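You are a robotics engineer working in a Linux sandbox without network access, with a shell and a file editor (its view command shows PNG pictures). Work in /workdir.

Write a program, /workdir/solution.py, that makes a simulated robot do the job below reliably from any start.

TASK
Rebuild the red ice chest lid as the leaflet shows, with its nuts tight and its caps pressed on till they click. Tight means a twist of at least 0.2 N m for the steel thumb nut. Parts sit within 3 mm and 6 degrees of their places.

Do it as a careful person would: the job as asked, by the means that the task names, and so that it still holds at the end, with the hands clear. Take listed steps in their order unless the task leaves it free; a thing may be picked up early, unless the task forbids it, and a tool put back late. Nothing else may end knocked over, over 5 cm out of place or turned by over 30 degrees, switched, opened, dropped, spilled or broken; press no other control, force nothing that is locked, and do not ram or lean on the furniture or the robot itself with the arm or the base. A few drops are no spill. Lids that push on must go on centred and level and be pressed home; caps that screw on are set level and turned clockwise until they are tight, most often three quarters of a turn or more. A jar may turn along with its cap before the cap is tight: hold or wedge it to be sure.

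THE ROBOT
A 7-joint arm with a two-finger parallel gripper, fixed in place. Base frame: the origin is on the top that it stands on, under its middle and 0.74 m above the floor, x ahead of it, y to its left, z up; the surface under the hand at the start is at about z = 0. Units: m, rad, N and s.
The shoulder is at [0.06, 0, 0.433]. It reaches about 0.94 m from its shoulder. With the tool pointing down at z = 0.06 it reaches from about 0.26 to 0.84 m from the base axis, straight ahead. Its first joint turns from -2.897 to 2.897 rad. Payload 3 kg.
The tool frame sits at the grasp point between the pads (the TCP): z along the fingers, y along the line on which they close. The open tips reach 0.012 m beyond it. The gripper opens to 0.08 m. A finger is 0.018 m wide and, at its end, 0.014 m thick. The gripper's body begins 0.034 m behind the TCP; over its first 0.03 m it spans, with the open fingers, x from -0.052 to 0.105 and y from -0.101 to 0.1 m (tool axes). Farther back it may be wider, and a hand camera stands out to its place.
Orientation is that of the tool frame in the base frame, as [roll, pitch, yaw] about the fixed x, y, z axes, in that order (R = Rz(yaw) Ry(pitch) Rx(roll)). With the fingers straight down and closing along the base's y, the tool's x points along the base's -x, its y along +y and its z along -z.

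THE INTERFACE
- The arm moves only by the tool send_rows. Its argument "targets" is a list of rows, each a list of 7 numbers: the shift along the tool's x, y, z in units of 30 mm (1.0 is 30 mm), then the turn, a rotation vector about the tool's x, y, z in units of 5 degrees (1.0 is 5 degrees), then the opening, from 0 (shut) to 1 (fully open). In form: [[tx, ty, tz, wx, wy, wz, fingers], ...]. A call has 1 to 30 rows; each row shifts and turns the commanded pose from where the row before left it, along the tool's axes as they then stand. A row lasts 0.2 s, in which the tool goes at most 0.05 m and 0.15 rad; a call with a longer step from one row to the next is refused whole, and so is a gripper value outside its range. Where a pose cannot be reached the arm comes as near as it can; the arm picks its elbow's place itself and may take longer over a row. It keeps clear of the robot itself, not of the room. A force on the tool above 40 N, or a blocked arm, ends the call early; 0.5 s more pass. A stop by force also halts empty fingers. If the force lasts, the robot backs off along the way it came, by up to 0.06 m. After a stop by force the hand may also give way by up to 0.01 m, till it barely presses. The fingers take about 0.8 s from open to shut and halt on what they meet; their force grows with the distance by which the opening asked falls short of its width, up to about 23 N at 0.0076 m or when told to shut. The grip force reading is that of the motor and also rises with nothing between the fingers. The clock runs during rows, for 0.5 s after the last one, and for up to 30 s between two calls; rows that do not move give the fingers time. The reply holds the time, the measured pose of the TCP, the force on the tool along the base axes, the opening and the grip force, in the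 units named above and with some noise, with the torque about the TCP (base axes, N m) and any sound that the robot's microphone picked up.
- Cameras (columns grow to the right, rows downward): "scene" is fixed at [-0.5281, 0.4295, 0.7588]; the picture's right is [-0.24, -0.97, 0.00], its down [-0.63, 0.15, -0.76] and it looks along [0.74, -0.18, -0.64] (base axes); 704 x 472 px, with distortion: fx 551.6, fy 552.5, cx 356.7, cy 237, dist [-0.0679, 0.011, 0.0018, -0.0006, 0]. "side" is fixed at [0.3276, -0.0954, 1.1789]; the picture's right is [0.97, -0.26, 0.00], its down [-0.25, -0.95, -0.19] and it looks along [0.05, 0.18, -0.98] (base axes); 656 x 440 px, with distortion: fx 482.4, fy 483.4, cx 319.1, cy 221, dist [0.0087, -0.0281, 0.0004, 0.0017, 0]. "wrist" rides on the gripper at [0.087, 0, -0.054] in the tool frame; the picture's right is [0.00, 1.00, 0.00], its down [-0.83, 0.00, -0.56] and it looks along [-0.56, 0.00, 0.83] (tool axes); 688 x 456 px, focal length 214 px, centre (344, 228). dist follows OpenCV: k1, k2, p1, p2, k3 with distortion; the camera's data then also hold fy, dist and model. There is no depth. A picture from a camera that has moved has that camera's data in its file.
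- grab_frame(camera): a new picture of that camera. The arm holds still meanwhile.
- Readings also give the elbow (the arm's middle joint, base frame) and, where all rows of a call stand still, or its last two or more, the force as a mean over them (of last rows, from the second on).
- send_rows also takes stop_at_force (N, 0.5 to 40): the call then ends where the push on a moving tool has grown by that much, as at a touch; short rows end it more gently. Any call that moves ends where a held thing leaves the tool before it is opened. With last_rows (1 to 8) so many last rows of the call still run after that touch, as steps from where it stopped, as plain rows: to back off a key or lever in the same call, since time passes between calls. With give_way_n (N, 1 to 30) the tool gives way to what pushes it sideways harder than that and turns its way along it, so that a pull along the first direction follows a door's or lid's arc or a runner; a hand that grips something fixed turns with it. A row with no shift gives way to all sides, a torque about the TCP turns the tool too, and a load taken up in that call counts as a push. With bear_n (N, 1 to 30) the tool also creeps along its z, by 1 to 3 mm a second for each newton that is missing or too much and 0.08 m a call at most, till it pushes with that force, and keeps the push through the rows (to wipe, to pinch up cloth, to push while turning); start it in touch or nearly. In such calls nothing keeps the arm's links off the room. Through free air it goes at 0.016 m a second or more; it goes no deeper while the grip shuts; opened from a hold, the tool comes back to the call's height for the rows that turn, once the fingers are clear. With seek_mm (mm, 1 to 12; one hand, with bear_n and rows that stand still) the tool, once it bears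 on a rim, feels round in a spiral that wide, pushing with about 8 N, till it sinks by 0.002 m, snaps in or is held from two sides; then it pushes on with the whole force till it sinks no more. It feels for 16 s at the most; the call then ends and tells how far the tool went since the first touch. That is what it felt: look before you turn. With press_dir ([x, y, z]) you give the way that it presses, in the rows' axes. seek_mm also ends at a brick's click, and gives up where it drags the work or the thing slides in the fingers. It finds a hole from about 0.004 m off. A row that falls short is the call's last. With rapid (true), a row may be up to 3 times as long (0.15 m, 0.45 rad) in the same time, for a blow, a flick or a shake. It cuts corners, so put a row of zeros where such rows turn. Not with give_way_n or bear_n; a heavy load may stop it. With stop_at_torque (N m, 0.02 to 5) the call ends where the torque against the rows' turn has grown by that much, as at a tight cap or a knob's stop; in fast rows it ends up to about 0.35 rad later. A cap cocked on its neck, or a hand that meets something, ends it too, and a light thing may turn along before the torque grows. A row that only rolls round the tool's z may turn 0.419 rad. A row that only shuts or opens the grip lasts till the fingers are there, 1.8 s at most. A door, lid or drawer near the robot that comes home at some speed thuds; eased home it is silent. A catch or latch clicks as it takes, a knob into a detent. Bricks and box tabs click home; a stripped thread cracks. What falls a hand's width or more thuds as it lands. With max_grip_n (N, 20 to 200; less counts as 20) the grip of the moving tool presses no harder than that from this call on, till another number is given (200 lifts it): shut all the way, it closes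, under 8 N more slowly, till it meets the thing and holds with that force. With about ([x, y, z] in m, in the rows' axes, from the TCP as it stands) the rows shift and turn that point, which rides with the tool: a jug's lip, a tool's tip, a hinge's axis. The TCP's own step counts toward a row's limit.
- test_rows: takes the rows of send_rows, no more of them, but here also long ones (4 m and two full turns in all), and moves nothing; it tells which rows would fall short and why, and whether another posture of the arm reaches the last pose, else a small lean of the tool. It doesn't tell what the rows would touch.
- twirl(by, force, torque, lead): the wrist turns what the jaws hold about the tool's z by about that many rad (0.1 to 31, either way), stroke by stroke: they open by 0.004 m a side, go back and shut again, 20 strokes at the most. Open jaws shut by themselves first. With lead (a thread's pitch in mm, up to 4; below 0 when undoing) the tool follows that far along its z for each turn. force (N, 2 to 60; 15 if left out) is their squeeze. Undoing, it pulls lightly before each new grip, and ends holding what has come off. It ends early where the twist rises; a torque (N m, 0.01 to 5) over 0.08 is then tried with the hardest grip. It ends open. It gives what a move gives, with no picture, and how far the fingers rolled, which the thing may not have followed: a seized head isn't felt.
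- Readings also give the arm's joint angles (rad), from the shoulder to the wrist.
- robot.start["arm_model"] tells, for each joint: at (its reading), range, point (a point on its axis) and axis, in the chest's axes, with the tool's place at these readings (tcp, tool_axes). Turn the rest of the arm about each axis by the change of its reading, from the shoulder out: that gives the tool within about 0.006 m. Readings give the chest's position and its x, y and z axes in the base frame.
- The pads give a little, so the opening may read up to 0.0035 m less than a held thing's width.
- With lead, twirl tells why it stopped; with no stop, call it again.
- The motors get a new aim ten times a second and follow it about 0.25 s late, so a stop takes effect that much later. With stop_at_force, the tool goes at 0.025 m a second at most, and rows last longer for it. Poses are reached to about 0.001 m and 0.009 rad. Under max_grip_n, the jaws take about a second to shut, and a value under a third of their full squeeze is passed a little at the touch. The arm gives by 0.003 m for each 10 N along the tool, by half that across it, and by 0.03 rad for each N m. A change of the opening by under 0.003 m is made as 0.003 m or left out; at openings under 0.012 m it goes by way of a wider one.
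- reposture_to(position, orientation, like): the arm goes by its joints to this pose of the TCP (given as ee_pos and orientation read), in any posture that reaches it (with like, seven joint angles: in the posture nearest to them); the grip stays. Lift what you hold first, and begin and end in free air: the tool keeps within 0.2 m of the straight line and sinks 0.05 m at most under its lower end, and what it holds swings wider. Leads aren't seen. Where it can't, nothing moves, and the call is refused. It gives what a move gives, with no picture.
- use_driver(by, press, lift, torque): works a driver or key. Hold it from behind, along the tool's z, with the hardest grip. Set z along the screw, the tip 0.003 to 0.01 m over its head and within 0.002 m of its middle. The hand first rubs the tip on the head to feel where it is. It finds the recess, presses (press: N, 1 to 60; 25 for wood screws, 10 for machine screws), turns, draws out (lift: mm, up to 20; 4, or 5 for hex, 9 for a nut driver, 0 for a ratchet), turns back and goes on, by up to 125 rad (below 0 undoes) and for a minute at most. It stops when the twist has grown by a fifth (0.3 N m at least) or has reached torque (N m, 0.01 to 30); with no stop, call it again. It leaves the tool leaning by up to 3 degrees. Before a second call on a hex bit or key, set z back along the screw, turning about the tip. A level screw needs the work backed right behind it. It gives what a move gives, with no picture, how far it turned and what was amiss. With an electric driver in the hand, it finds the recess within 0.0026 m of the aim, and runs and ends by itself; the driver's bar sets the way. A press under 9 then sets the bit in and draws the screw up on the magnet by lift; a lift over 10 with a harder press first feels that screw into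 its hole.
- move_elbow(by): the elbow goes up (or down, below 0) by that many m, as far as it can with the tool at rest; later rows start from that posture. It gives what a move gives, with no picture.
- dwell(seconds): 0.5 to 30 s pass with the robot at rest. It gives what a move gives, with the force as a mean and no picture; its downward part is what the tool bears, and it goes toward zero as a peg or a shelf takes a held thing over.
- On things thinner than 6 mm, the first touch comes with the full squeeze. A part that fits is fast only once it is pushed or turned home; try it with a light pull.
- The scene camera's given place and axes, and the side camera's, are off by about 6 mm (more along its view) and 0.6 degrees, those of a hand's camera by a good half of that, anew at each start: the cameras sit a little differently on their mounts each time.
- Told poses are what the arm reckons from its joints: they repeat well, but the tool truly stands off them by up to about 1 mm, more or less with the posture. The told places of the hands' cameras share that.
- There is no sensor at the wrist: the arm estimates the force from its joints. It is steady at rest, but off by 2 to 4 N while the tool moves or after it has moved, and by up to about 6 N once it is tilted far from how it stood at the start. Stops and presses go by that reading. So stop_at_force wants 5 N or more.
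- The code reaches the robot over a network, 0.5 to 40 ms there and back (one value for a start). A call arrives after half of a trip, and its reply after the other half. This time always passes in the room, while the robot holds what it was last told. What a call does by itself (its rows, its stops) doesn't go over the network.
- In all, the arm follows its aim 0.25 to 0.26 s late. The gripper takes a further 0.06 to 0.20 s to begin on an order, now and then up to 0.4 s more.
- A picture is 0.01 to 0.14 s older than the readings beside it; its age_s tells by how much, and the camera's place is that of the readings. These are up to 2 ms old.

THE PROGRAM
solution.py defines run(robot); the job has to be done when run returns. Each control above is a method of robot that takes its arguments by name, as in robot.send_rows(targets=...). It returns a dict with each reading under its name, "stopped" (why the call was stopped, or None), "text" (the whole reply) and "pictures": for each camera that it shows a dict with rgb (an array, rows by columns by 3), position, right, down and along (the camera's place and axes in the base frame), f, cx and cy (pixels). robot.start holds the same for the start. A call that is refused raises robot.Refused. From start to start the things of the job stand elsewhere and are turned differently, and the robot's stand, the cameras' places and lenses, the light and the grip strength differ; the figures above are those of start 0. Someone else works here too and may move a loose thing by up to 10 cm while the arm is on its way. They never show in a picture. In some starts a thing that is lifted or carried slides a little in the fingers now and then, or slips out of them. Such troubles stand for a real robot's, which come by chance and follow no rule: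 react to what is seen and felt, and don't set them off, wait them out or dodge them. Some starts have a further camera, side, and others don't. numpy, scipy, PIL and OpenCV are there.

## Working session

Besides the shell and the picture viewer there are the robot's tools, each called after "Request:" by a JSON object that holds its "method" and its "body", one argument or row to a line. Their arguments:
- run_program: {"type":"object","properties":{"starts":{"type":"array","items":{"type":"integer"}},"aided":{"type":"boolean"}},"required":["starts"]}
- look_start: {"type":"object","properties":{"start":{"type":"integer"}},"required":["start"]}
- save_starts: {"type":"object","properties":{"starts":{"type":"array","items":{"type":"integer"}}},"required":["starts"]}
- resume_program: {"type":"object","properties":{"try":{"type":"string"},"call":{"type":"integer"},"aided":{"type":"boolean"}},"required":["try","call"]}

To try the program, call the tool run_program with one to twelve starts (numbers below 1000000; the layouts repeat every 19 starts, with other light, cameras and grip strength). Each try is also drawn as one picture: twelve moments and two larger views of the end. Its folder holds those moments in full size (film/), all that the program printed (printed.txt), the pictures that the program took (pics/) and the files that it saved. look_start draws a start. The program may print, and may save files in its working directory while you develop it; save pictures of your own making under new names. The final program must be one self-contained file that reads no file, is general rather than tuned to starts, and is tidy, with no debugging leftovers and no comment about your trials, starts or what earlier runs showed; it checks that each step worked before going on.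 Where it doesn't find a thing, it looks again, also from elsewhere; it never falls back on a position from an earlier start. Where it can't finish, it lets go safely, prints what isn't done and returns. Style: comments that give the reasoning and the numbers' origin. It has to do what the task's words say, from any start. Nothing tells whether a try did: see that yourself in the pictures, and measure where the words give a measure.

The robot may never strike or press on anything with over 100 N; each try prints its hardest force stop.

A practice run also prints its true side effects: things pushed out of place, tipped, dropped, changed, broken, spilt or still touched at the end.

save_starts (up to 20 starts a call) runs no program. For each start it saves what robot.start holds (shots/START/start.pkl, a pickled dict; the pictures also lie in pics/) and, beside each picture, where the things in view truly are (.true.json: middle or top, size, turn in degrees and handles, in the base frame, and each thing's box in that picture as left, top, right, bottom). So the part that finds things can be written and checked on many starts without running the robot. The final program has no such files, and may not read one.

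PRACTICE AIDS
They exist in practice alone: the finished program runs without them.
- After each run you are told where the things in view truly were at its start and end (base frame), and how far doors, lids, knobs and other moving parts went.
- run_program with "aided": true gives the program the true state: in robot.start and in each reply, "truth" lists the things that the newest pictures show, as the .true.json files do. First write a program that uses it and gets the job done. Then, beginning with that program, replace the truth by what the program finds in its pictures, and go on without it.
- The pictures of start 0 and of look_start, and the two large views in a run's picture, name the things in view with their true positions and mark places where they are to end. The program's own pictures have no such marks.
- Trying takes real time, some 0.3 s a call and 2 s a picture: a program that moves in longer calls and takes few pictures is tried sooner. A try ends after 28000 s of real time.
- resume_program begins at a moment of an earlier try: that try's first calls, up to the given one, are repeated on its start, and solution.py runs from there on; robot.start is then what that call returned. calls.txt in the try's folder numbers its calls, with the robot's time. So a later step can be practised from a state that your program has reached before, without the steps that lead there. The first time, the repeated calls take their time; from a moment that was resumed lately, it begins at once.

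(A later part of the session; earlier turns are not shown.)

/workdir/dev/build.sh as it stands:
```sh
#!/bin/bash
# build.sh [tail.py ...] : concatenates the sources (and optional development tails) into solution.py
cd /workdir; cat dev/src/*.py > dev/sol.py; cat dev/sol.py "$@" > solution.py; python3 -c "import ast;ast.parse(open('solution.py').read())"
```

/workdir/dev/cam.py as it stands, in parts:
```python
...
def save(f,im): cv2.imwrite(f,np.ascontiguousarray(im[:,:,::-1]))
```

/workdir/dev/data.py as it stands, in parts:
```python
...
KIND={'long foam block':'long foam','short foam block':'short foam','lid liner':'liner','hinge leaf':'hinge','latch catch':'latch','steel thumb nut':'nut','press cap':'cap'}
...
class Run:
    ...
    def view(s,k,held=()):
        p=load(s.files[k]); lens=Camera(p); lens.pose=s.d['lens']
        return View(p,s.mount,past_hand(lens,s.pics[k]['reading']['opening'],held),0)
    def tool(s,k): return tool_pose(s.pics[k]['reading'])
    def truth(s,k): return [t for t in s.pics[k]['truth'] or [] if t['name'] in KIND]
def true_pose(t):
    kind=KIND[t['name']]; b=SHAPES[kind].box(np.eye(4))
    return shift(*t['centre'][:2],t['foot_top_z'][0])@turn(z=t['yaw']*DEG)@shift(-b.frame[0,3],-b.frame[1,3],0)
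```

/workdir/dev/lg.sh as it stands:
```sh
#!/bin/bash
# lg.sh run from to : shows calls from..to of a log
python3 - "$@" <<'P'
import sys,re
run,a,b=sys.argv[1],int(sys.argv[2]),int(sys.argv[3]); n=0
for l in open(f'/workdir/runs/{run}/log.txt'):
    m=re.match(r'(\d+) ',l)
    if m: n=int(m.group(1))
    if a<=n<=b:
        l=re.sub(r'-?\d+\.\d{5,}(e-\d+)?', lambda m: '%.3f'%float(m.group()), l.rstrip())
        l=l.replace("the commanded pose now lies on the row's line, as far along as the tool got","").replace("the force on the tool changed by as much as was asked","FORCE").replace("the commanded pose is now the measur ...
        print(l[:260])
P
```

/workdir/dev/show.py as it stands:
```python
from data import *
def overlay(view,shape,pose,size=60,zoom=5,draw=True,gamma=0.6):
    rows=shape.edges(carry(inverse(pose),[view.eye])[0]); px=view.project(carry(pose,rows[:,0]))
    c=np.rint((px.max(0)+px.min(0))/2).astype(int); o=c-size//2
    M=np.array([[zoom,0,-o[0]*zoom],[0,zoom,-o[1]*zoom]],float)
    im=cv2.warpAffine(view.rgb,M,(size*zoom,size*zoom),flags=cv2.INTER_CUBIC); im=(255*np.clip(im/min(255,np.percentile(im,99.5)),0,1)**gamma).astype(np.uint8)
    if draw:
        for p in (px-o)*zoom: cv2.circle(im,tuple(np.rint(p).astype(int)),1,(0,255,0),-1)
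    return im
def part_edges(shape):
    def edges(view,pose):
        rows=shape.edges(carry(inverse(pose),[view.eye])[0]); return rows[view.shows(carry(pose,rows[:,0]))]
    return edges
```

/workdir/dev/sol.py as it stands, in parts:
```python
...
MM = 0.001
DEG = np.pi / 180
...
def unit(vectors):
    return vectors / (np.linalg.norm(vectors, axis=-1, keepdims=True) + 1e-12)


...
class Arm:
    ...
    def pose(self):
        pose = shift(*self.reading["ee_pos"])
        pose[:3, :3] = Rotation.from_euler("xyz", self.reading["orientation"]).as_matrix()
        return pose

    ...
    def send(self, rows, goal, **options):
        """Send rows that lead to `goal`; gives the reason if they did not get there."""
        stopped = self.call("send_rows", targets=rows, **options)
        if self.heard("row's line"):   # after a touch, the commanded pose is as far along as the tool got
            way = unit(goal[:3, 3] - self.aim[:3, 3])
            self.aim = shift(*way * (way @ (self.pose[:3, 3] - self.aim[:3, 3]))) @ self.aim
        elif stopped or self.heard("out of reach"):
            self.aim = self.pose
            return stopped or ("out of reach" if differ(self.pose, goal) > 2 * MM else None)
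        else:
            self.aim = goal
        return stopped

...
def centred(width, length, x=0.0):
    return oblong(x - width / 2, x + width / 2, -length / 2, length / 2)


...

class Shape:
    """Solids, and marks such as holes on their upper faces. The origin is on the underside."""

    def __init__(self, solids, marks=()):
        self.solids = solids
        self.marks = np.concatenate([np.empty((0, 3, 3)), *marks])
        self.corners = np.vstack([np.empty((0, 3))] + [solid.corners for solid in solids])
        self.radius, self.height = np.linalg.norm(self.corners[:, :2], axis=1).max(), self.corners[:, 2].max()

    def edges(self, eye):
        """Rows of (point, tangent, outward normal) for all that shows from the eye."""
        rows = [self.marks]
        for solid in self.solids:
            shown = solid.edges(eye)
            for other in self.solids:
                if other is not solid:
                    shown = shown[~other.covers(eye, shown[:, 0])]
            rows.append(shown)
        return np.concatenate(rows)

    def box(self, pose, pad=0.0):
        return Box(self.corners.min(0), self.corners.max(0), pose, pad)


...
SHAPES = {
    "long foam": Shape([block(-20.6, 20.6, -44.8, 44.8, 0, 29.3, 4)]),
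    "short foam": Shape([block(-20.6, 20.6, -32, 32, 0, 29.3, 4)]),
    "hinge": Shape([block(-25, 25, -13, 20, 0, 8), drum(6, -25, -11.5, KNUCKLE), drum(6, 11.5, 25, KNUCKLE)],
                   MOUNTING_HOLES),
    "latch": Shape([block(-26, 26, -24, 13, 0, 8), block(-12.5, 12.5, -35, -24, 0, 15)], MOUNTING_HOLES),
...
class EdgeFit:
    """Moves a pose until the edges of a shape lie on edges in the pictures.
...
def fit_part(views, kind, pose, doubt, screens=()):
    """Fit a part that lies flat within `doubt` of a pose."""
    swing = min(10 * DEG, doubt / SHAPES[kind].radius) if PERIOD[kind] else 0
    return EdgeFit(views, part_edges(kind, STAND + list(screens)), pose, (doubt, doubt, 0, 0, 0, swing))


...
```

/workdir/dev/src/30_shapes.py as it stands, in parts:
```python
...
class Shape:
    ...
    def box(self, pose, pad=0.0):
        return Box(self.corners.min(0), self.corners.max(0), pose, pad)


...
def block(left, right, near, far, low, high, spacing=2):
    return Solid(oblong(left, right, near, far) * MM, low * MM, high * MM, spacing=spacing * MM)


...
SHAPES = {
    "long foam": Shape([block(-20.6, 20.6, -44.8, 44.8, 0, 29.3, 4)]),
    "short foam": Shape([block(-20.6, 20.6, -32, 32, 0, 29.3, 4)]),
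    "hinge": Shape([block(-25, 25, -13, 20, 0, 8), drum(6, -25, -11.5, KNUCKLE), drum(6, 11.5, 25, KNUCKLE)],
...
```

View /tmp/a.png

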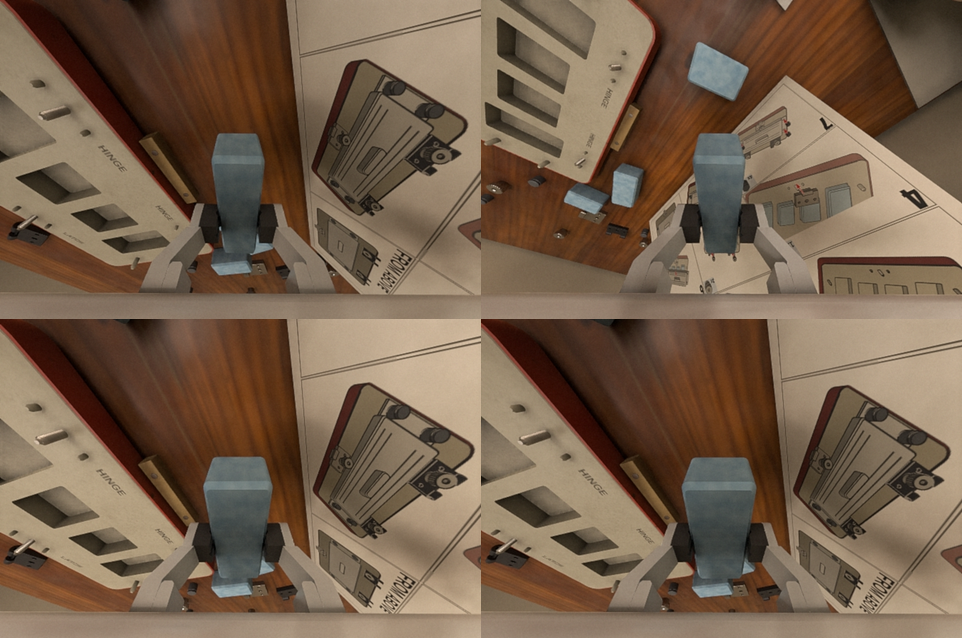

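Request:
{"method": "resume_program", "body": {
  "try": "017_start46",
  "call": 665,
  "aided": true
}}

```text
start 46: the program ran to its end; ended at 1096 s after 49 calls; force stops 0; side effects: none; picture: runs/019_start46/film.png
truly, at the start (base frame, m): long foam block middle [0.594, -0.006, 0.015], turned 60.0 degrees; short foam block middle [0.415, 0.194, 0.015], turned -28.0 degrees; short foam block middle [0.62, -0.106, 0.015], turned 133.0 degrees; long foam block middle [0.532, 0.092, 0.015], turned 28.0 degrees; lid liner middle [0.235, 0.197, 0.016], turned 49.0 degrees; hinge leaf middle [0.761, -0.117, 0.006], turned -124.0 degrees; hinge leaf middle [0.301, -0.206, 0.006], turned 69.0 degrees; latch catch middle [0.688, -0.142, 0.008], turned -47.0 degrees; steel thumb nut middle [0.817, -0.06, 0.009], turned -1.0 degrees; steel thumb nut middle [0.577, -0.275, 0.009], turned -18.0 degrees; steel thumb nut middle [0.753, -0.268, 0.009], turned -151.0 degrees; press cap middle [0.57, -0.187, 0.009], turned 149.0 degrees; press cap middle [0.61, -0.345, 0.009], turned -75.0 degrees; press cap middle [0.771, -0.042, 0.009], turned 51.0 degrees; press cap middle [0.539, -0.305, 0.009], turned 179.0 degrees; lid leaflet middle [0.638, 0.199, 0.133], turned -45.0 degrees
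truly, at the end (base frame, m): long foam block middle [0.342, 0.027, 0.023], turned 135.0 degrees; short foam block middle [0.384, -0.015, 0.023], turned -45.0 degrees; short foam block middle [0.425, -0.057, 0.023], turned 135.0 degrees; long foam block middle [0.467, -0.098, 0.023], turned -45.0 degrees; lid liner middle [0.404, -0.035, 0.042], turned -45.0 degrees; hinge leaf middle [0.525, -0.035, 0.032], turned -45.0 degrees; hinge leaf middle [0.405, 0.085, 0.032], turned -45.0 degrees; latch catch middle [0.342, -0.097, 0.034], turned -45.0 degrees; steel thumb nut middle [0.349, -0.09, 0.043], turned -38.0 degrees; steel thumb nut middle [0.398, 0.079, 0.043], turned 17.0 degrees; steel thumb nut middle [0.518, -0.041, 0.043], turned -157.0 degrees; press cap middle [0.29, 0.033, 0.039], turned -102.0 degrees; press cap middle [0.472, -0.149, 0.039], turned -61.0 degrees; press cap middle [0.518, -0.104, 0.039], turned 36.0 degrees; press cap middle [0.335, 0.079, 0.039], turned -136.0 degrees; lid shell middle [0.404, -0.035, 0.022], turned -45.0 degrees
```

```bash
cd /workdir; ls runs | tail -2; cat runs/$(ls runs | tail -1)/log.txt | grep -v grab_frame | sed -e 's/, /,/g; s/send_rows/rows/; s/the commanded pose.*//' | cut -c1-200
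```

```text
018_start46
019_start46
1 t1036 rows [-0.1,-0.1,-50.0,0.0,0.0,0.0,0.0,3] -> [0.5172,-0.1033,0.1635] F [1.4,-0.3,0.4] T [-0.12,0.09,-0.08] op 0.0 17.5 
#     lid liner [0.402,-0.035,0.042] -45.0 0 [0.026,0.058]
#     press cap [0.289,0.033,0.039] -102.0 0 [0.03,0.047]
#     press cap [0.472,-0.148,0.039] -61.0 0 [0.03,0.047]
#     press cap [0.517,-0.103,0.039] 36.0 0 [0.03,0.047]
#     press cap [0.334,0.079,0.039] -136.0 0 [0.03,0.047]
#     lid shell [0.403,-0.035,0.022] -45.0 0 [0.0,0.043]
3 t1037 rows [0.0,0.0,0.0,0.0,0.0,0.0,0.0,1] -> [0.5174,-0.1033,0.1634] F [1.36,-0.34,0.44] T [-0.14,0.09,-0.07] op 0.0 18.0 
4 t1038 rows [-0.3,0.1,97.0,0.0,0.0,0.0,0.0,4] -> [0.5177,-0.1027,0.0667] F [1.9,-1.1,0.8] T [-0.05,0.38,-0.09] op 0.0 17.2 
5 t1041 rows [0.0,0.0,20.0,0.0,0.0,0.0,0.0,11] 30 -> [0.5183,-0.1031,0.0591] F [0.9,-1.7,2.9] T [0.22,0.34,0.11] op 0.0 16.7 <<stopped in row 11: the force on the tool changed by as much as was asked;
6 t1042 rows [-0.2,-0.2,-99.9,0.0,0.0,0.0,0.0,4] -> [0.5172,-0.1023,0.1589] F [1.7,-1.2,-1.5] T [0.0,0.17,-0.12] op 0.0 17.3 
#     press cap [0.289,0.033,0.039] -102.0 0 [0.03,0.047]
#     press cap [0.472,-0.148,0.039] -61.0 0 [0.03,0.047]
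#     press cap [0.517,-0.103,0.039] 36.0 0 [0.03,0.047]
#     press cap [0.334,0.079,0.039] -136.0 0 [0.03,0.047]
8 t1044 rows [0.0,0.0,0.0,0.0,0.0,0.0,80.0,1] -> [0.5174,-0.1024,0.1587] F [1.76,-1.14,-1.28] T [-0.03,0.14,-0.12] op 0.0798 0.0 
9 t1048 reposture_to [0.402,-0.035,0.114] -> [0.4021,-0.0352,0.1148] F [1.3,-0.3,0.9] T [-0.03,-0.04,0.04] op 0.0798 0.1 q [-0.54,0.36,0.21,2.74,-1.03,0.09,-3.24] 
#     lid liner [0.402,-0.035,0.042] -45.0 0 [0.026,0.058]
#     lid shell [0.403,-0.035,0.022] -45.0 0 [0.0,0.043]
11 t1050 rows [-0.0,-0.0,60.0,0.0,0.0,0.0,80.0,3] 6 -> [0.4016,-0.0351,0.0549] F [1.8,-0.6,-0.2] T [-0.13,0.12,0.12] op 0.0798 0.2 
12 t1052 rows [0.0,0.0,0.0,0.0,0.0,0.0,0.0,1] -> [0.4008,-0.0357,0.0545] F [1.96,-1.29,1.08] T [0.86,0.47,0.02] op 0.072 22.6 
13 t1053 dwell 0.6 -> [0.4011,-0.0355,0.0546] F [1.51,-2.12,2.84] T [0.64,0.41,-0.13] op 0.072 21.8 
14 t1054 rows [0.0,0.0,-18.0,0.0,0.0,0.0,0.0,5] -> [0.4024,-0.0349,0.0726] F [1.5,-2.3,-10.0] T [0.16,0.2,-0.28] op 0.0718 21.9 
15 t1056 dwell 1 -> [0.4026,-0.0351,0.0728] F [1.89,-2.25,-9.87] T [0.13,0.27,-0.28] op 0.0718 22.0 
#     lid liner [0.403,-0.035,0.06] -45.0 0 [0.044,0.076]
#     press cap [0.29,0.033,0.057] -102.0 0 [0.048,0.065]
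#     press cap [0.472,-0.149,0.057] -61.0 0 [0.048,0.065]
#     press cap [0.517,-0.104,0.057] 36.0 0 [0.048,0.065]
#     press cap [0.335,0.079,0.057] -136.0 0 [0.048,0.065]
#     lid shell [0.404,-0.035,0.04] -45.0 0 [0.018,0.061]
17 t1057 rows [0.0,0.0,-32.0,0.0,0.0,0.0,0.0,4] -> [0.4025,-0.0354,0.1048] F [2.4,-2.7,-11.0] T [0.17,0.28,-0.24] op 0.0718 22.0 
18 t1059 rows [41.2,-8.3,0.0,-0.0,0.0,28.6,0.0,5] -> [0.432,-0.0049,0.1047] F [0.9,-1.0,-9.7] T [0.1,-0.01,-0.02] op 0.0718 21.9 
19 t1062 dwell 3 -> [0.4322,-0.0051,0.1052] F [0.85,-1.33,-9.9] T [0.1,-0.07,-0.09] op 0.0718 22.2 
#     lid liner [0.433,-0.005,0.092] -74.0 0 [0.076,0.109]
#     lid shell [0.433,-0.006,0.072] -74.0 0 [0.05,0.094]
21 t1064 rows [-40.1,12.4,-0.0,0.0,-0.0,-28.6,0.0,5] -> [0.4023,-0.0346,0.1054] F [2.0,-1.8,-11.0] T [0.13,0.47,-0.1] op 0.0718 22.0 
22 t1065 rows [0.0,-0.0,32.0,0.0,0.0,0.0,0.0,4] -> [0.4025,-0.0351,0.0731] F [1.7,-0.6,-10.5] T [-0.13,0.29,0.09] op 0.0718 21.5 
#     lid liner [0.403,-0.035,0.061] -45.0 0 [0.044,0.077]
#     lid shell [0.404,-0.035,0.04] -45.0 0 [0.018,0.062]
24 t1067 rows [0.0,-0.0,20.0,0.0,0.0,0.0,0.0,7] 15 -> [0.4022,-0.0346,0.0547] F [1.0,1.3,-6.0] T [-0.61,-0.37,-0.02] op 0.0718 21.3 
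#     lid liner [0.403,-0.035,0.042] -45.0 0 [0.026,0.058]
#     lid shell [0.404,-0.035,0.022] -45.0 0 [0.0,0.043]
26 t1069 rows [0.0,0.0,0.0,0.0,0.0,0.0,80.0,1] -> [0.4024,-0.0358,0.0554] F [0.52,-1.76,-1.21] T [-0.16,0.05,-0.1] op 0.08 0.0 
27 t1070 rows [0.0,0.0,-82.0,0.0,0.0,0.0,80.0,4] -> [0.4019,-0.0352,0.1342] F [2.2,-0.7,-1.0] T [0.0,0.38,-0.11] op 0.08 0.1 
#     lid liner [0.403,-0.035,0.042] -45.0 0 [0.026,0.058]
#     steel thumb nut [0.349,-0.09,0.043] -38.0 0 [0.034,0.052]
#     steel thumb nut [0.398,0.079,0.043] 17.0 0 [0.034,0.052]
#     steel thumb nut [0.518,-0.041,0.043] -157.0 0 [0.034,0.052]
#     press cap [0.29,0.033,0.039] -102.0 0 [0.03,0.047]
#     press cap [0.473,-0.15,0.039] -61.0 0 [0.03,0.047]
#     press cap [0.518,-0.104,0.039] 36.0 0 [0.03,0.047]
#     press cap [0.335,0.078,0.039] -136.0 0 [0.03,0.047]
#     lid shell [0.404,-0.036,0.022] -45.0 0 [0.0,0.043]
29 t1071 rows [0.0,0.0,0.0,0.0,0.0,0.0,35.0,1] -> [0.4019,-0.0352,0.1339] F [2.14,-0.72,-0.9] T [-0.04,0.4,-0.1] op 0.0347 0.2 
30 t1073 reposture_to [0.403,-0.035,0.114] -> [0.4034,-0.0351,0.1143] F [2.2,-1.0,0.7] T [-0.09,0.25,0.16] op 0.0347 0.0 q [-0.12,0.32,0.01,2.83,-0.03,-0.01,-2.44] 
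#     lid liner [0.403,-0.035,0.042] -45.0 0 [0.026,0.058]
#     lid shell [0.404,-0.036,0.022] -45.0 0 [0.0,0.043]
32 t1076 rows [0.0,-0.0,60.0,0.0,0.0,0.0,35.0,3] 6 -> [0.4028,-0.0352,0.0545] F [1.2,-1.0,0.2] T [0.04,0.23,0.05] op 0.0347 0.0 
33 t1077 rows [0.0,0.0,0.0,0.0,0.0,0.0,0.0,1] -> [0.4029,-0.0352,0.0547] F [2.27,-1.11,0.68] T [0.04,0.27,0.04] op 0.0177 22.1 
34 t1078 dwell 0.6 -> [0.403,-0.0353,0.0547] F [2.99,-1.41,0.31] T [0.12,0.52,-0.11] op 0.0177 21.1 
35 t1080 rows [0.0,0.0,-18.0,0.0,0.0,0.0,0.0,5] -> [0.4026,-0.0356,0.0727] F [2.5,-1.7,-10.3] T [0.07,0.3,-0.11] op 0.0177 22.2 
36 t1081 dwell 1 -> [0.4026,-0.0354,0.0725] F [2.54,-1.6,-10.31] T [0.07,0.32,-0.12] op 0.0177 22.5 
#     lid liner [0.403,-0.036,0.06] -45.0 0 [0.044,0.076]
#     press cap [0.29,0.033,0.056] -102.0 0 [0.048,0.065]
#     press cap [0.472,-0.15,0.057] -61.0 0 [0.048,0.065]
#     press cap [0.517,-0.104,0.057] 36.0 0 [0.048,0.065]
#     press cap [0.335,0.078,0.056] -136.0 0 [0.048,0.065]
#     lid shell [0.404,-0.036,0.039] -45.0 0 [0.018,0.061]
38 t1083 rows [0.0,0.0,-32.0,0.0,0.0,0.0,0.0,4] -> [0.4031,-0.0348,0.1048] F [0.8,-2.0,-11.2] T [0.0,-0.03,-0.17] op 0.0177 22.2 
39 t1085 rows [-8.3,-41.2,-0.0,0.0,0.0,28.6,0.0,5] -> [0.4327,-0.0046,0.1044] F [2.7,-1.8,-8.4] T [0.3,0.17,-0.02] op 0.0177 22.1 
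40 t1088 dwell 3 -> [0.4327,-0.0047,0.1042] F [2.84,-2.23,-7.81] T [0.37,0.19,-0.01] op 0.0177 22.1 
#     lid liner [0.433,-0.005,0.092] -73.0 0 [0.075,0.108]
#     lid shell [0.434,-0.006,0.071] -73.0 0 [0.049,0.093]
42 t1090 rows [12.4,40.1,0.0,0.0,-0.0,-28.6,0.0,5] -> [0.4031,-0.0345,0.1045] F [2.3,-1.5,-9.7] T [0.14,0.3,-0.15] op 0.0177 22.0 
43 t1091 rows [0.0,-0.0,32.0,0.0,0.0,0.0,0.0,4] -> [0.403,-0.0349,0.0726] F [1.0,-1.2,-9.7] T [0.05,0.02,0.22] op 0.0177 21.7 
#     lid liner [0.403,-0.035,0.06] -45.0 0 [0.044,0.076]
#     lid shell [0.404,-0.035,0.039] -45.0 0 [0.018,0.061]
45 t1094 rows [0.0,-0.0,20.0,0.0,0.0,0.0,0.0,7] 15 -> [0.403,-0.0352,0.0549] F [2.4,-0.4,-11.0] T [-0.09,-0.05,0.12] op 0.0177 22.3 <<stopped in row 7: the force on the tool changed by as much as was 
#     lid liner [0.403,-0.035,0.042] -45.0 0 [0.026,0.058]
#     lid shell [0.403,-0.035,0.022] -45.0 0 [0.0,0.043]
47 t1095 rows [0.0,0.0,0.0,0.0,0.0,0.0,80.0,1] -> [0.4027,-0.0354,0.0551] F [1.78,-0.39,-2.74] T [0.0,-0.09,0.1] op 0.08 0.0 
48 t1096 rows [0.0,0.0,-79.6,0.0,0.0,0.0,80.0,4] -> [0.4024,-0.035,0.1345] F [2.0,-0.4,-0.4] T [0.16,0.25,-0.11] op 0.08 0.0 
#     lid liner [0.404,-0.035,0.042] -45.0 0 [0.026,0.058]
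#     steel thumb nut [0.349,-0.09,0.043] -38.0 0 [0.034,0.052]
#     steel thumb nut [0.398,0.079,0.043] 17.0 0 [0.034,0.052]
#     steel thumb nut [0.518,-0.041,0.043] -157.0 0 [0.034,0.052]
#     press cap [0.29,0.033,0.039] -102.0 0 [0.03,0.047]
#     press cap [0.472,-0.149,0.039] -61.0 0 [0.03,0.047]
#     press cap [0.518,-0.104,0.039] 36.0 0 [0.03,0.047]
#     press cap [0.335,0.079,0.039] -136.0 0 [0.03,0.047]
#     lid shell [0.404,-0.035,0.022] -45.0 0 [0.0,0.043]
```

```bash
cd /workdir; grep -n "^##" runs/017_start42/log.txt | cut -c1-120 | uniq -f2 | head -30; grep -n -B7 -A3 "latch went wrong" runs/017_start42/log.txt | sed -e 's/<<stops so far: 1, the hardest at 40 N>>//; s/stops so far: 1, the hardest at 40 N | //; s/, /,/g' | cut -c1-220;  grep -B3 -A1 "passed its limit" runs/017_start42/log.txt | sed -e 's/, /,/g' | cut -c1-250; dev/lg.sh 017_start42 732 737
```

```text
65:##  no long foam is known; trying again
285:##  a move with the short foam went wrong: stopped in row 1: the held thing left the tool; the commanded pose is now
333:##  no short foam is known; trying again
399:##  reposture_to was refused: it found no way there; nothing moved; trying again
439:##  no long foam is known; trying again
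605:##  a move with the latch went wrong: it left the fingers; trying again
937:##  the liner did not go onto its pins; trying again
961:##  the arm was stopped on its way: the held thing left the tool; the commanded pose is now the measured one; trying
974:##  the liner is not where it was seen; trying again
1040:##  GAVE UP the liner is not where it was seen
598-# inspect latch {('hinge',0): (0.23,49),('hinge',3.141592653589793): (0.57,113),('latch',0): (0.9,173),('latch',3.141592653589793): (0.41,80)} [-0.17 -0.63  0.  ]
599-455 t768 send_rows [0.5,0.4,50.0,0.0,-0.0,2.9,66.0,3] -> [0.0407,-0.2213,0.0386] F [-2.0,0.4,0.6] T [0.01,-0.2,0.0] op 0.0664 0.0 
600-456 t769 send_rows [0.0,-0.0,25.0,0.0,0.0,0.0,66.0,2] 6 -> [0.0404,-0.2213,0.0129] F [0.2,0.3,1.5] T [0.09,0.14,-0.01] op 0.0664 0.1 
601-457 t771 send_rows [0.0,0.0,0.0,0.0,0.0,0.0,0.0,1] -> [0.0403,-0.2213,0.0129] F [0.15,0.37,1.72] T [0.09,0.15,0.0] op 0.0512 31.1 
602-458 grab_frame pic 151
603-459 t772 send_rows [0.0,0.0,-54.0,0.0,0.0,0.0,0.0,4] -> [0.0411,-0.2215,0.0676] F [-0.1,-0.3,-0.8] T [0.03,-0.01,-0.16] op 0.0468 0.0 
604-   inhand [16.9  6.  53.1] yaw -3.3 tilt 3
605:##  a move with the latch went wrong: it left the fingers; trying again
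606-460 t772 send_rows [0.0,-0.0,-50.0,0.0,0.0,0.0,0.0,3] -> [0.0411,-0.221,0.0708] F [0.9,-0.9,-0.4] T [0.12,0.06,-0.25] op 0.0 0.1 <<stopped in row 1: the held thing left the tool; the commanded pose is now the measure
607-461 t774 send_rows [0.0,0.0,0.0,0.0,0.0,0.0,80.0,1] -> [0.0411,-0.221,0.0706] F [0.84,-0.86,-0.37] T [0.12,0.05,-0.26] op 0.0796 0.0 
608-462 t778 reposture_to [0.041,-0.365,0.093] -> [0.0412,-0.3651,0.0934] F [-1.1,1.5,0.5] T [-0.3,-0.14,-0.11] op 0.0796 0.0 q [-1.57,0.58,-0.04,2.27,-0.0,0.99,-0.03] 
   inhand [  0.5 -57.3  15.2] yaw -0.4 tilt 0
334 t563 send_rows [0.0,-0.0,-20.0,0.0,0.0,0.0,45.0,1] -> [0.361,-0.2495,0.0732] F [-2.2,0.1,-0.8] T [0.06,-0.15,-0.24] op 0.0456 0.1 
335 t564 send_rows [0.0,0.0,0.0,0.0,0.0,0.0,20.0,1] -> [0.3611,-0.2495,0.073] F [-2.21,0.21,-0.71] T [0.05,-0.16,-0.23] op 0.0204 0.2 
336 t564 send_rows [10.2,0.0,15.4,0.0,0.0,0.0,20.0,1] -> [0.3605,-0.2532,0.0679] F [-0.8,1.2,-0.5] T [0.06,0.0,0.27] op 0.0204 0.1 <<stops so far: 1,the hardest at 40 N | stopped in row 1: the force on the tool passed its limit at 40 N (the readings 
337 t566 send_rows [6.2,-0.9,20.6,-0.2,-0.0,-0.2,20.0,11] 6 -> [0.3611,-0.256,0.0627] F [-1.4,0.6,5.0] T [0.16,-0.04,-0.13] op 0.0204 0.1 <<stops so far: 1,the hardest at 40 N | stopped in row 7: the force on the tool changed by as much as was asked;
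732 t1241 rows [0.0,0.0,0.0,0.0,0.0,0.0,0.0,1] -> [0.4814,0.0425,0.0285] F [0.14,0.89,1.09] T [-0.41,0.08,0.06] op 0.0176 31.0 <<stops so far: 1,the hardest at 40 N>>
733 grab_frame pic 177
734 t1242 rows [0.0,0.0,-54.0,0.0,0.0,0.0,0.0,4] -> [0.4816,0.0413,0.082] F [-1.5,-0.2,-1.6] T [0.21,0.02,-0.01] op 0.0176 30.6 <<stops so far: 1,the hardest at 40 N>>
   inhand [ 2.9  0.2 -1. ] yaw -0.1 tilt 0
735 t1246 repo [0.393,-0.259,0.154] -> [0.453,-0.1617,0.1301] F [0.3,-1.1,1.1] T [0.34,0.07,-0.18] op 0.0 24.1 q [-0.39,0.36,0.0,2.61,0.03,0.17,-0.59] <<stops so far: 1,the hardest at 40 N | stopped: the held thing left the tool; >>
   inhand [-18.1  13.5  76.3] yaw -9.2 tilt 19
##  the arm was stopped on its way: the held thing left the tool; ; trying again
736 t1247 rows [0.0,0.0,0.0,0.0,0.0,0.0,80.0,1] -> [0.4543,-0.158,0.1294] F [-0.01,-0.95,1.58] T [0.13,0.04,-0.06] op 0.0796 0.1 <<stops so far: 1,the hardest at 40 N>>
737 t1251 repo [0.453,-0.14,0.138] -> [0.4532,-0.1398,0.1382] F [0.5,-0.4,-0.1] T [0.05,0.0,0.04] op 0.0796 0.0 q [-0.32,0.32,-0.02,2.64,0.02,0.18,1.21] <<stops so far: 1,the hardest at 40 N>>
```

```bash
cd /workdir; cat dev/t_feas.py; for s in 40 49 56; do echo == $s; grep "^##" runs/017_start$s/log.txt | cut -c1-150 | uniq -c; done; tail -12 runs/017_start56/log.txt | cut -c1-250
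```

```text
from data import *
class R:
    class Refused(Exception): pass
def world(n,pose):
    r=R(); r.start=pickle.load(open(f'/workdir/shots/{n}/start.pkl','rb'))
    job=Job(r); b=job.bench; b.frame=b.nest=b.shell=level(pose[0],pose[1],pose[2]*DEG); b.bounds=[0.62,-0.375,0.43]; b.leaflet=b.frame@shift(y=0.237)
    return job
LAY={0:(0.21,0.26,0),1:(0.39,-0.26,180),2:(0.438,-0.071,-45),8:(0.403,-0.035,-45),10:(0.26,-0.31,-90),18:(0.26,-0.26,-90),3:(0.01,0.26,0),5:(0.19,0.177,-45),6:(0.26,0.09,-90),7:(0.26,-0.01,-90)}
if __name__=='__main__':
  for n,pose in LAY.items():
    job=world(n,pose); print('layout',n,pose)
    for seat in STEPS:
        grips=grips_for(seat.kind)
        if not PERIOD[seat.kind]:
            out=[]
            for tilt in (0,15,-15,30,43):
                g=grip_at(0,0,9 if seat.kind=='nut' else 5,0,24,0,tilt)
                ways=[[shift(z=up)@job.bench.shell@seat.pose@turn(z=a*DEG)@g.pose for up in (0.02,0)] for a in range(0,360,10)]
                q,c=job.arm.postures(ways,0.033 if seat.kind=='nut' else 0.024,job.bench.obstacles())
                out.append(f"{tilt}:"+''.join('#' if np.isfinite(x) else '.' for x in c))
                if np.isfinite(c).all(): break
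            print('  ',seat.kind,' '.join(out))
        else:
            ok=[g for g in grips if job.plan_mount(seat,inverse(g.pose),g)]
            print('  ',seat.kind,len(ok),'of',len(grips),'best price',min([g.price for g in ok],default=None))
        job.bench.mounted.append(seat)
== 40
      1 ##  no long foam is known; trying again
      8 ##  no hinge can be reached; trying again
      1 ##  GAVE UP no hinge can be reached
== 49
      1 ##  a move with the long foam went wrong: it left the fingers; trying again
      1 ##  no long foam is known; trying again
      4 ##  a move with the long foam went wrong: it left the fingers; trying again
      6 ##  no long foam is known; trying again
      1 ##  GAVE UP no long foam is known
== 56
      1 ##  the arm was stopped on its way: the held thing left the tool; the commanded pose is now the measured one; trying again
      1 ##  a move with the short foam went wrong: stopped in row 4: the held thing left the tool; the commanded pose is now the measured one; trying again
      5 ##  no short foam is known; trying again
      1 ##  the long foam is not where it was seen; trying again
      1 ##  the fingers met something on the way down to the short foam; trying again
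      1 ##  the long foam is not where it was seen; trying again
      1 ##  GAVE UP the long foam is not where it was seen
304 t523 reposture_to [0.371, -0.167, 0.123] -> [0.371, -0.1665, 0.1231] F [0.9, -0.5, -1.0] T [0.09, -0.08, -0.02] op 0.0779 0.1 q [-0.97, 0.33, 0.27, 2.75, -0.88, 0.12, -2.97] 
305 grab_frame pic 94
# search [ 0.43 -0.17  0.  ] 3 [('short foam', [0.441, -0.084], 0.89), ('long foam', [0.432, -0.178], 0.44)]
306 t529 send_rows [0.0, 0.0, 0.0, 0.0, 0.0, 0.0, 55.0, 1] -> [0.371, -0.1666, 0.1231] F [1.0, -0.62, -1.03] T [0.1, -0.06, -0.03] op 0.0551 0.1 
307 t533 reposture_to [0.451, -0.084, 0.104] -> [0.4517, -0.0841, 0.1042] F [-0.5, -0.8, 0.1] T [0.07, -0.18, 0.07] op 0.0551 0.1 q [-0.21, 0.42, 0.0, 2.66, 0.02, 0.07, -0.21] 
308 grab_frame pic 95
# inspect short foam {('long foam', 0): (0.56, 49), ('short foam', 0): (0.43, 33)} [3.91 0.19 0.  ]
309 t536 reposture_to [0.415, -0.2, 0.098] -> [0.4159, -0.2002, 0.0974] F [-0.5, 0.7, -0.9] T [0.07, -0.21, 0.04] op 0.0551 0.1 q [-1.02, 0.55, 0.43, 2.7, 0.14, -0.26, 0.65] 
310 grab_frame pic 96
# inspect long foam {('long foam', 0): (0.39, 43), ('short foam', 0): (0.4, 37)} [-2.05  6.33  0.  ]
##  the long foam is not where it was seen; trying again
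##  GAVE UP the long foam is not where it was seen
```

```bash
cd /workdir; grep -B6 -A1 "^##.*left the" runs/017_start56/log.txt | sed -e 's/, /,/g; s/send_rows/rows/; s/the commanded pose.*//' | cut -c1-200; echo; grep -B4 "^##.*left the" runs/017_start49/log.txt | sed -e 's/, /,/g; s/send_rows/rows/; s/the commanded pose.*//' | cut -c1-200 | head -20; cd dev; python3 -c "
from data import *
for n in ('017_start56','017_start49','017_start42'):
    r=Run(n); seen=set()
    for k,p in enumerate(r.pics):
        for t in r.truth(k):
            if t['tilt']>8 and not (p['held'] and KIND[t['name']].split()[-1]==p['held'][0].split()[-1]):
                key=(t['name'],t['tilt']//5,tuple(np.round(t['centre'],2)))
                if key not in seen: seen.add(key); print(n,k,t)
"
```

```text
55 t102 rows [0.0,0.0,0.0,0.0,0.0,0.0,36.0,1] -> [0.33,-0.572,0.0294] F [0.16,-0.37,1.4] T [0.13,-0.1,0.05] op 0.036 2.3 
56 grab_frame pic 17
57 t103 rows [0.0,0.0,-54.0,0.0,0.0,0.0,36.0,4] -> [0.3302,-0.5719,0.0831] F [-0.5,-0.3,-0.5] T [0.21,-0.19,-0.08] op 0.036 2.5 
   inhand [ 0.4 -0.7 -0.6] yaw -0.3 tilt 0
58 t105 reposture_to [0.325,-0.405,0.114] -> [0.3343,-0.5461,0.0886] F [0.7,0.2,-1.0] T [-0.06,0.01,0.02] op 0.036 2.1 q [-1.11,0.77,0.0,1.92,0.01,0.46,-2.95] <<stopped: the held thing left the tool; 
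   inhand [-0.  -0.6 -0.1] yaw -0.2 tilt 0
##  the arm was stopped on its way: the held thing left the tool; 
59 t106 rows [-0.0,0.0,-50.0,0.0,0.0,0.0,36.0,3] -> [0.3331,-0.5463,0.1381] F [0.7,-1.0,-2.2] T [0.15,0.03,0.04] op 0.036 1.7 
--
67 t118 rows [0.2,0.6,50.0,0.0,-0.0,1.5,55.0,3] -> [0.3038,-0.5892,0.0535] F [0.6,0.1,0.4] T [0.05,-0.04,0.28] op 0.0551 0.0 
68 t119 rows [0.0,-0.0,25.0,0.0,0.0,0.0,55.0,2] 6 -> [0.3035,-0.5888,0.0289] F [0.0,0.1,0.9] T [0.1,0.01,0.14] op 0.0551 0.0 
69 t121 rows [0.0,0.0,0.0,0.0,0.0,0.0,36.0,1] -> [0.3035,-0.5888,0.0293] F [0.01,0.09,1.25] T [0.12,-0.01,0.15] op 0.036 2.5 <<stopped in row 1: the held thing left the tool; 
70 grab_frame pic 19
71 t122 rows [0.0,-0.0,-54.0,0.0,0.0,0.0,36.0,4] -> [0.3037,-0.589,0.076] F [0.2,0.0,-0.7] T [0.08,-0.07,-0.06] op 0.036 1.9 <<stopped in row 4: the held thing left the tool; 
   inhand [-0.1 -1.3 -0.6] yaw -0.5 tilt 0
##  a move with the short foam went wrong: stopped in row 4: the held thing left the tool; 
72 t123 rows [0.0,-0.0,-50.0,0.0,0.0,0.0,36.0,3] -> [0.3033,-0.5887,0.1264] F [-0.5,-0.8,-2.3] T [0.24,-0.14,0.05] op 0.036 1.7 

34 t73 rows [0.0,0.0,0.0,0.0,0.0,0.0,36.0,1] -> [0.6059,-0.012,0.0293] F [-1.19,1.22,-0.76] T [-0.17,-0.03,0.01] op 0.0337 3.4 <<stopped in row 1: the held thing left the tool; 
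35 grab_frame pic 12
36 t75 rows [-0.0,0.0,-54.0,0.0,0.0,0.0,36.0,4] -> [0.6054,-0.0119,0.0832] F [-1.0,0.7,-1.1] T [-0.05,-0.15,-0.11] op 0.0355 0.1 
   inhand [-0.5  0.  40.5] yaw 0.1 tilt 0
##  a move with the long foam went wrong: it left the fingers; trying again
--
92 t169 rows [0.0,0.0,0.0,0.0,0.0,0.0,36.0,1] -> [0.5404,0.0815,0.0259] F [-2.13,0.42,2.45] T [0.01,-0.17,-0.13] op 0.0346 3.8 <<stopped in row 1: the held thing left the tool; 
93 grab_frame pic 32
94 t171 rows [-0.0,1.0,-53.9,0.0,0.0,0.0,36.0,4] -> [0.5308,0.0721,0.0781] F [-2.4,0.1,-3.1] T [0.16,-0.32,-0.12] op 0.0371 0.1 
   inhand [-0.7  0.3 54.3] yaw 0.0 tilt 0
##  a move with the long foam went wrong: it left the fingers; trying again
--
111 t197 rows [0.0,0.0,0.0,0.0,0.0,0.0,36.0,1] -> [0.5424,0.084,0.0264] F [-1.61,1.12,3.39] T [-0.06,-0.2,-0.17] op 0.0347 3.5 <<stopped in row 1: the held thing left the tool; 
112 grab_frame pic 38
113 t199 rows [-0.0,1.0,-53.9,0.0,0.0,0.0,36.0,4] -> [0.5329,0.0744,0.0779] F [-1.5,0.8,1.1] T [-0.05,-0.18,-0.09] op 0.0371 0.1 
   inhand [-0.6 -3.  52.7] yaw -0.6 tilt 0
##  a move with the long foam went wrong: it left the fingers; trying again
--
188 t297 rows [0.0,0.0,0.0,0.0,0.0,0.0,36.0,1] -> [0.5447,0.0834,0.0274] F [-1.63,0.63,1.82] T [0.0,-0.13,-0.14] op 0.0344 4.1 <<stopped in row 1: the held thing left the tool; 
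189 grab_frame pic 55
017_start42 178 {'name': 'lid liner', 'centre': [0.469, -0.145, 0.041], 'size': [0.282, 0.105, 0.032], 'yaw': -179.0, 'tilt': 19, 'foot_top_z': [-0.002, 0.083]}
```

```bash
cd /workdir; python3 - <<'E'
import re
p='dev/src/30_shapes.py'; s=open(p).read()
s=s.replace('''class Shape:
''','''class Cushion(Solid):
    """A block whose edges are rounded off. Only its outline in a picture is sharp."""

    def __init__(self, width, length, height, rounding=4 * MM):
        super().__init__(centred(width, length), 0, height, spacing=3 * MM)
        self.rounding = rounding
        inner = np.array([width, length, height]) / 2 - rounding
        off_corners = (np.abs((self.rows[:, 0] - (0, 0, height / 2)) * self.rows[:, 1]) < inner).all(1)
        self.rows, self.faces = self.rows[off_corners], self.faces[off_corners]
        self.rows[:, 2] = self.normals[self.faces].sum(1)
        self.rows[:, 0] -= rounding * self.rows[:, 2]

    def edges(self, eye):
        inner_faces = self.normals @ eye > self.offsets - self.rounding
        rows = self.rows[inner_faces[self.faces].sum(1) == 1]
        outward = unit(np.cross(rows[:, 1], rows[:, 0] - eye))
        rows[:, 2] = outward * np.sign((outward * rows[:, 2]).sum(1, keepdims=True))
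        rows[:, 0] += self.rounding * rows[:, 2]
        return rows


class Shape:
''',1)
open(p,'w').write(s)
E
bash dev/build.sh; cd dev; cat > t_foam.py <<'E'
from data import *
import sol
# inspect views: pictures without held part, followed by a picture with a held foam
cases=[]
for n in ('017_start38','017_start39','017_start40','017_start42','017_start46','017_start49','017_start56'):
    r=Run(n)
    for k,p in enumerate(r.pics[:-1]):
        if p['held'] is None and r.pics[k+1]['held'] and 'foam' in r.pics[k+1]['held'][0]:
            tcp=r.tool(k+1)[:3,3]; ts=[t for t in r.truth(k) if 'foam' in t['name'] and np.linalg.norm(t['centre']-tcp)<0.04]
            if ts: cases.append((n,k,r.view(k),ts[0]))
print(len(cases)); cases=cases[::2]
def test(w,dl,h,rd):
    for kind,l in (('long foam',90),('short foam',64)): SHAPES[kind]=Shape([Cushion(w*MM,(l+dl)*MM,h*MM,rd*MM)])
    S=[];E=[]
    for n,k,v,t in cases:
        kind=KIND[t['name']]; P=true_pose(t); f=fit_part([v],kind,P,3*MM)
        S.append(f.support); d=v.pose[:3,2]*[1,1,0]; d=unit(d); e=(f.pose[:3,3]-P[:3,3])/MM; E.append([e@d,np.cross(d,e)[2]])
    print(w,dl,h,rd,np.mean(S).round(3),np.min(S).round(2),np.mean(E,0),np.std(E,0))
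for a in ((41,0,30,2),(41,0,30,3),(41,0,30,4),(41,0,30,5),(41.6,0.6,30,4),(40.4,-0.6,30,3),(41,0,29,3),(41,0,31,4)): test(*a)
E
python3 t_foam.py
```

```text
44
41 0 30 2 0.821 0.69 [0.83 0.03] [0.63 0.86]
41 0 30 3 0.931 0.81 [0.63 0.06] [0.59 0.87]
41 0 30 4 0.924 0.79 [0.55 0.08] [0.59 0.86]
41 0 30 5 0.696 0.48 [0.32 0.12] [0.65 0.88]
41.6 0.6 30 4 0.956 0.84 [0.75 0.06] [0.57 0.88]
40.4 -0.6 30 3 0.83 0.63 [0.43 0.09] [0.62 0.83]
41 0 29 3 0.911 0.74 [0.95 0.08] [0.61 0.85]
41 0 31 4 0.941 0.83 [0.27 0.07] [0.57 0.87]
```

```bash
cd /workdir; python3 - <<'E'
p='dev/src/30_shapes.py'; s=open(p).read()
s=s.replace("rounding=4 * MM","rounding=3.6 * MM")
s=s.replace('''Shape([block(-20.6, 20.6, -44.8, 44.8, 0, 29.3, 4)])''','Shape([Cushion(41.4 * MM, 90.4 * MM, 30.5 * MM)])').replace('''Shape([block(-20.6, 20.6, -32, 32, 0, 29.3, 4)])''','Shape([Cushion(41.4 * MM, 64.4 * MM, 30.5 * MM)])')
open(p,'w').write(s)
E
bash dev/build.sh; cd dev; cat > t_held.py <<'E'
from data import *
from show import overlay
import collections
res=collections.defaultdict(list); ims=[]
for n in ('017_start38','017_start39','017_start42','017_start46'):
    r=Run(n)
    for k,p in enumerate(r.pics):
        if not p['held'] or 'foam' in p['held'][0]: continue
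        kind,H=p['held']; T=r.tool(k); v=r.view(k); P=T@H
        c=SHAPES[kind].box(P).frame[:3,3]
        ts=[t for t in r.truth(k) if KIND[t['name']]==kind and np.linalg.norm(t['centre']-c)<0.02]
        if not ts: continue
        t0=time.time()
        f=EdgeFit([v],part_edges(kind),P,(5*MM,0.3*MM,5*MM,0,8*DEG,0),pivot=T)
        c2=SHAPES[kind].box(f.pose).frame[:3,3]
        d=T[:3,:3].T@(c2-c)/MM; tr=T[:3,:3].T@(ts[0]['centre']-c)/MM
        up=T[2,3]>0.06
        res[kind,up].append(np.r_[d,f.change[-1]*8,tr,f.support,f.count])
        if up: print(n,k,kind,'fit',d,round(f.change[-1]*8,1),'truth',tr,ts[0]['tilt'],'sup',round(f.support,2),f.count,'doubt',f.doubt/[MM,MM,MM,DEG])
        if up and n[-2:] in ('42','46') and len(ims)<12 and sum(1 for i in ims if i[0]==(n,kind))<1: ims.append(((n,kind),overlay(v,SHAPES[kind],f.pose,size=120 if kind!='liner' else 360,zoom=3 if kind!='liner' else 1)))
for key,R in sorted(res.items()):
    R=np.array(R); print(key,len(R),'fit mean',R[:,:4].mean(0),'sd',R[:,:4].std(0),'err',(R[:,:3]-R[:,4:7]).mean(0),(R[:,:3]-R[:,4:7]).std(0),'sup',R[:,7].mean().round(2),R[:,7].min().round(2))
ims=[i[1] for i in ims]; ims+=[ims[0]*0]*(-len(ims)%4); save('/tmp/a.png',np.vstack([np.hstack(ims[i:i+4]) for i in range(0,len(ims),4)]))
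E
python3 t_held.py
```

```text
017_start38 91 hinge fit [-2.29  0.48  0.85] -0.6 truth [ 0.96 -0.46  0.69] 0 sup 0.76 87 doubt [0.82 0.13 0.64 0.61]
017_start38 95 hinge fit [ 0.58 -0.11  0.19] 0.2 truth [ 1.3  -0.14  0.3 ] 0 sup 0.79 113 doubt [0.24 0.08 0.2  0.32]
017_start38 109 latch fit [-0.43 -0.41 -0.43] 0.0 truth [ 0.41  0.41 -0.2 ] 0 sup 0.79 109 doubt [0.33 0.09 0.26 0.28]
017_start38 113 nut fit [-0.42  0.08 -1.12] 0.4 truth [-0.17 -0.26  0.2 ] 0 sup 0.55 28 doubt [0.95 0.19 0.66 0.81]
017_start38 117 nut fit [-1.13  0.13 -0.08] -1.0 truth [0.41 0.22 0.6 ] 0 sup 0.4 21 doubt [1.04 0.24 0.73 0.93]
017_start38 127 nut fit [ 1.25 -0.13 -1.71] 0.9 truth [-0.13 -0.06 -0.3 ] 0 sup 0.67 35 doubt [0.81 0.19 0.55 0.62]
017_start39 40 hinge fit [-1.54 -0.49  0.79] 0.5 truth [-0.57  0.62 -0.17] 0 sup 0.74 109 doubt [0.29 0.1  0.25 0.36]
017_start39 44 hinge fit [-1.14  0.77  0.97] 0.7 truth [ 1.11 -0.34  0.5 ] 0 sup 0.77 99 doubt [0.68 0.12 0.58 0.58]
017_start39 48 latch fit [-5.5   0.14  3.8 ] -1.6 truth [-1.07  0.38 -0.  ] 0 sup 0.58 87 doubt [0.45 0.14 0.36 0.3 ]
017_start39 52 nut fit [-0.48  0.31 -0.74] 0.9 truth [-1.48 -0.49 -0.39] 0 sup 0.62 32 doubt [1.07 0.19 0.78 0.85]
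017_start39 58 nut fit [-0.44  0.19  0.21] 1.1 truth [ 0.41 -0.12  0.4 ] 0 sup 0.6 33 doubt [1.19 0.19 0.88 0.88]
017_start39 64 nut fit [-0.44  0.25  0.42] 1.1 truth [ 1.01  0.26 -0.1 ] 1 sup 0.67 38 doubt [0.85 0.19 0.65 0.76]
017_start39 68 liner fit [-1.39 -0.27  0.33] -0.2 truth [ 1.34 -0.13 -0.09] 0 sup 0.73 52 doubt [0.74 0.07 0.16 0.14]
017_start39 72 cap fit [-6.22  0.01  4.44] -1.2 truth [ 0.08 -0.28 -0.4 ] 0 sup 0.95 18 doubt [1.37 0.23 1.05 1.87]
017_start39 76 cap fit [-4.69 -0.02  2.78] 7.7 truth [-0.03 -0.34 -0.3 ] 0 sup 0.9 18 doubt [1.37 0.22 1.12 2.03]
017_start42 144 hinge fit [0.26 0.88 2.02] 4.5 truth [-0.12 -0.44  2.01] 4 sup 0.86 115 doubt [0.64 0.11 0.54 0.45]
017_start42 148 hinge fit [-1.39 -0.56  0.22] 0.0 truth [-0.13 -0.15 -0.32] 0 sup 0.86 137 doubt [0.26 0.08 0.22 0.33]
017_start42 157 latch fit [-1.68 -0.33 -0.22] -0.2 truth [-0.39  0.76 -0.57] 0 sup 0.86 121 doubt [0.64 0.14 0.52 0.47]
017_start42 161 nut fit [ 1.38 -0.25 -0.28] 0.9 truth [2.69 0.31 0.29] 0 sup 0.53 31 doubt [0.93 0.21 0.74 0.75]
017_start42 165 nut fit [-0.02  0.19 -1.18] 0.9 truth [-0.01 -0.4   0.1 ] 0 sup 0.62 35 doubt [0.89 0.18 0.7  0.77]
017_start42 171 nut fit [-0.39  0.3  -0.79] 1.0 truth [-0.17 -0.22  0.3 ] 0 sup 0.59 35 doubt [0.91 0.19 0.7  0.76]
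017_start42 175 liner fit [-2.65  0.51  0.22] -0.1 truth [ 1.07 -0.47  0.  ] 0 sup 0.69 52 doubt [0.89 0.07 0.15 0.13]
017_start46 64 hinge fit [ 1.94  0.46 -1.44] 2.3 truth [-0.14  0.52  0.01] 0 sup 0.54 75 doubt [0.35 0.12 0.3  0.41]
017_start46 68 hinge fit [-0.65  0.55 -0.06] 1.6 truth [-2.03 -0.05  0.43] 1 sup 0.71 100 doubt [0.35 0.11 0.29 0.38]
017_start46 72 latch fit [-2.9  -0.26  2.01] -1.3 truth [-0.44 -0.14  0.19] 0 sup 0.63 92 doubt [0.46 0.16 0.36 0.31]
017_start46 76 nut fit [ 0.97 -0.07 -0.16] -2.4 truth [ 0.6  -0.24  0.2 ] 0 sup 0.54 27 doubt [0.87 0.19 0.66 0.78]
017_start46 80 nut fit [-0.57 -0.2   0.21] -2.3 truth [-0.06 -0.69  0.3 ] 0 sup 0.55 29 doubt [0.92 0.19 0.69 0.79]
017_start46 84 nut fit [-0.83 -0.18  0.88] -2.1 truth [0.78 0.05 0.9 ] 0 sup 0.58 32 doubt [0.87 0.19 0.67 0.83]
017_start46 88 liner fit [1.74 0.1  0.17] 1.5 truth [ 1.25  0.05 -0.5 ] 2 sup 0.72 46 doubt [0.4  0.07 0.15 0.14]
017_start46 102 cap fit [-4.22  0.08  2.62] -2.5 truth [-1.27  0.84  0.5 ] 0 sup 0.47 7 doubt [1.99 0.28 1.55 1.97]
017_start46 106 cap fit [-6.01 -0.04  4.83] -1.0 truth [-1.63  0.05  0.29] 0 sup 1.0 12 doubt [1.63 0.28 1.25 1.8 ]
017_start46 110 cap fit [ 1.05 -0.03 -2.56] -1.4 truth [ 0.01  0.26 -0.2 ] 1 sup 0.58 7 doubt [1.54 0.29 1.47 7.55]
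017_start46 114 cap fit [-4.8  -0.04  3.84] 0.5 truth [-0.46 -0.35  0.1 ] 0 sup 0.64 9 doubt [1.57 0.29 1.23 2.26]
('cap', np.False_) 12 fit mean [-1.5  -0.02  1.56  0.74] sd [2.4  0.02 1.17 3.04] err [-0.94 -0.03  2.07] [2.36 0.28 1.17] sup 0.73 0.53
('cap', np.True_) 6 fit mean [-4.15 -0.01  2.66  0.36] sd [2.43 0.04 2.47 3.39] err [-3.59 -0.04  2.66] [2.29 0.4  2.42] sup 0.76 0.47
('hinge', np.False_) 8 fit mean [-1.9   0.06  0.99 -0.66] sd [1.4  0.28 1.31 1.  ] err [-2.31  0.07  0.99] [1.11 0.45 1.31] sup 0.76 0.57
('hinge', np.True_) 8 fit mean [-0.53  0.25  0.44  1.14] sd [1.28 0.52 0.93 1.52] err [-0.58  0.3   0.01] [1.67 0.78 0.69] sup 0.76 0.54
('latch', np.False_) 10 fit mean [-2.02  0.17  1.32 -1.31] sd [0.97 0.33 0.78 0.61] err [-2.18 -0.13  1.82] [1.27 0.45 0.78] sup 0.72 0.56
('latch', np.True_) 4 fit mean [-2.63 -0.22  1.29 -0.77] sd [1.87 0.21 1.74 0.69] err [-2.26 -0.57  1.44] [1.39 0.4  1.56] sup 0.72 0.58
('liner', np.False_) 4 fit mean [-0.73 -0.17  0.02 -0.15] sd [2.23 0.31 0.78 0.16] err [-2.29  0.06  0.52] [2.63 0.83 0.78] sup 0.67 0.42
('liner', np.True_) 3 fit mean [-0.77  0.11  0.24  0.41] sd [1.85 0.32 0.06 0.78] err [-1.99  0.3   0.44] [1.8  0.49 0.18] sup 0.71 0.69
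('nut', np.False_) 18 fit mean [-3.84  0.09  1.45 -2.82] sd [2.11 0.19 1.76 1.83] err [-3.93  0.08  1.41] [2.16 0.35 1.83] sup 0.6 0.11
('nut', np.True_) 12 fit mean [-0.09  0.05 -0.36 -0.04] sd [0.79 0.2  0.73 1.4 ] err [-0.42  0.19 -0.57] [0.95 0.37 0.58] sup 0.58 0.4
```

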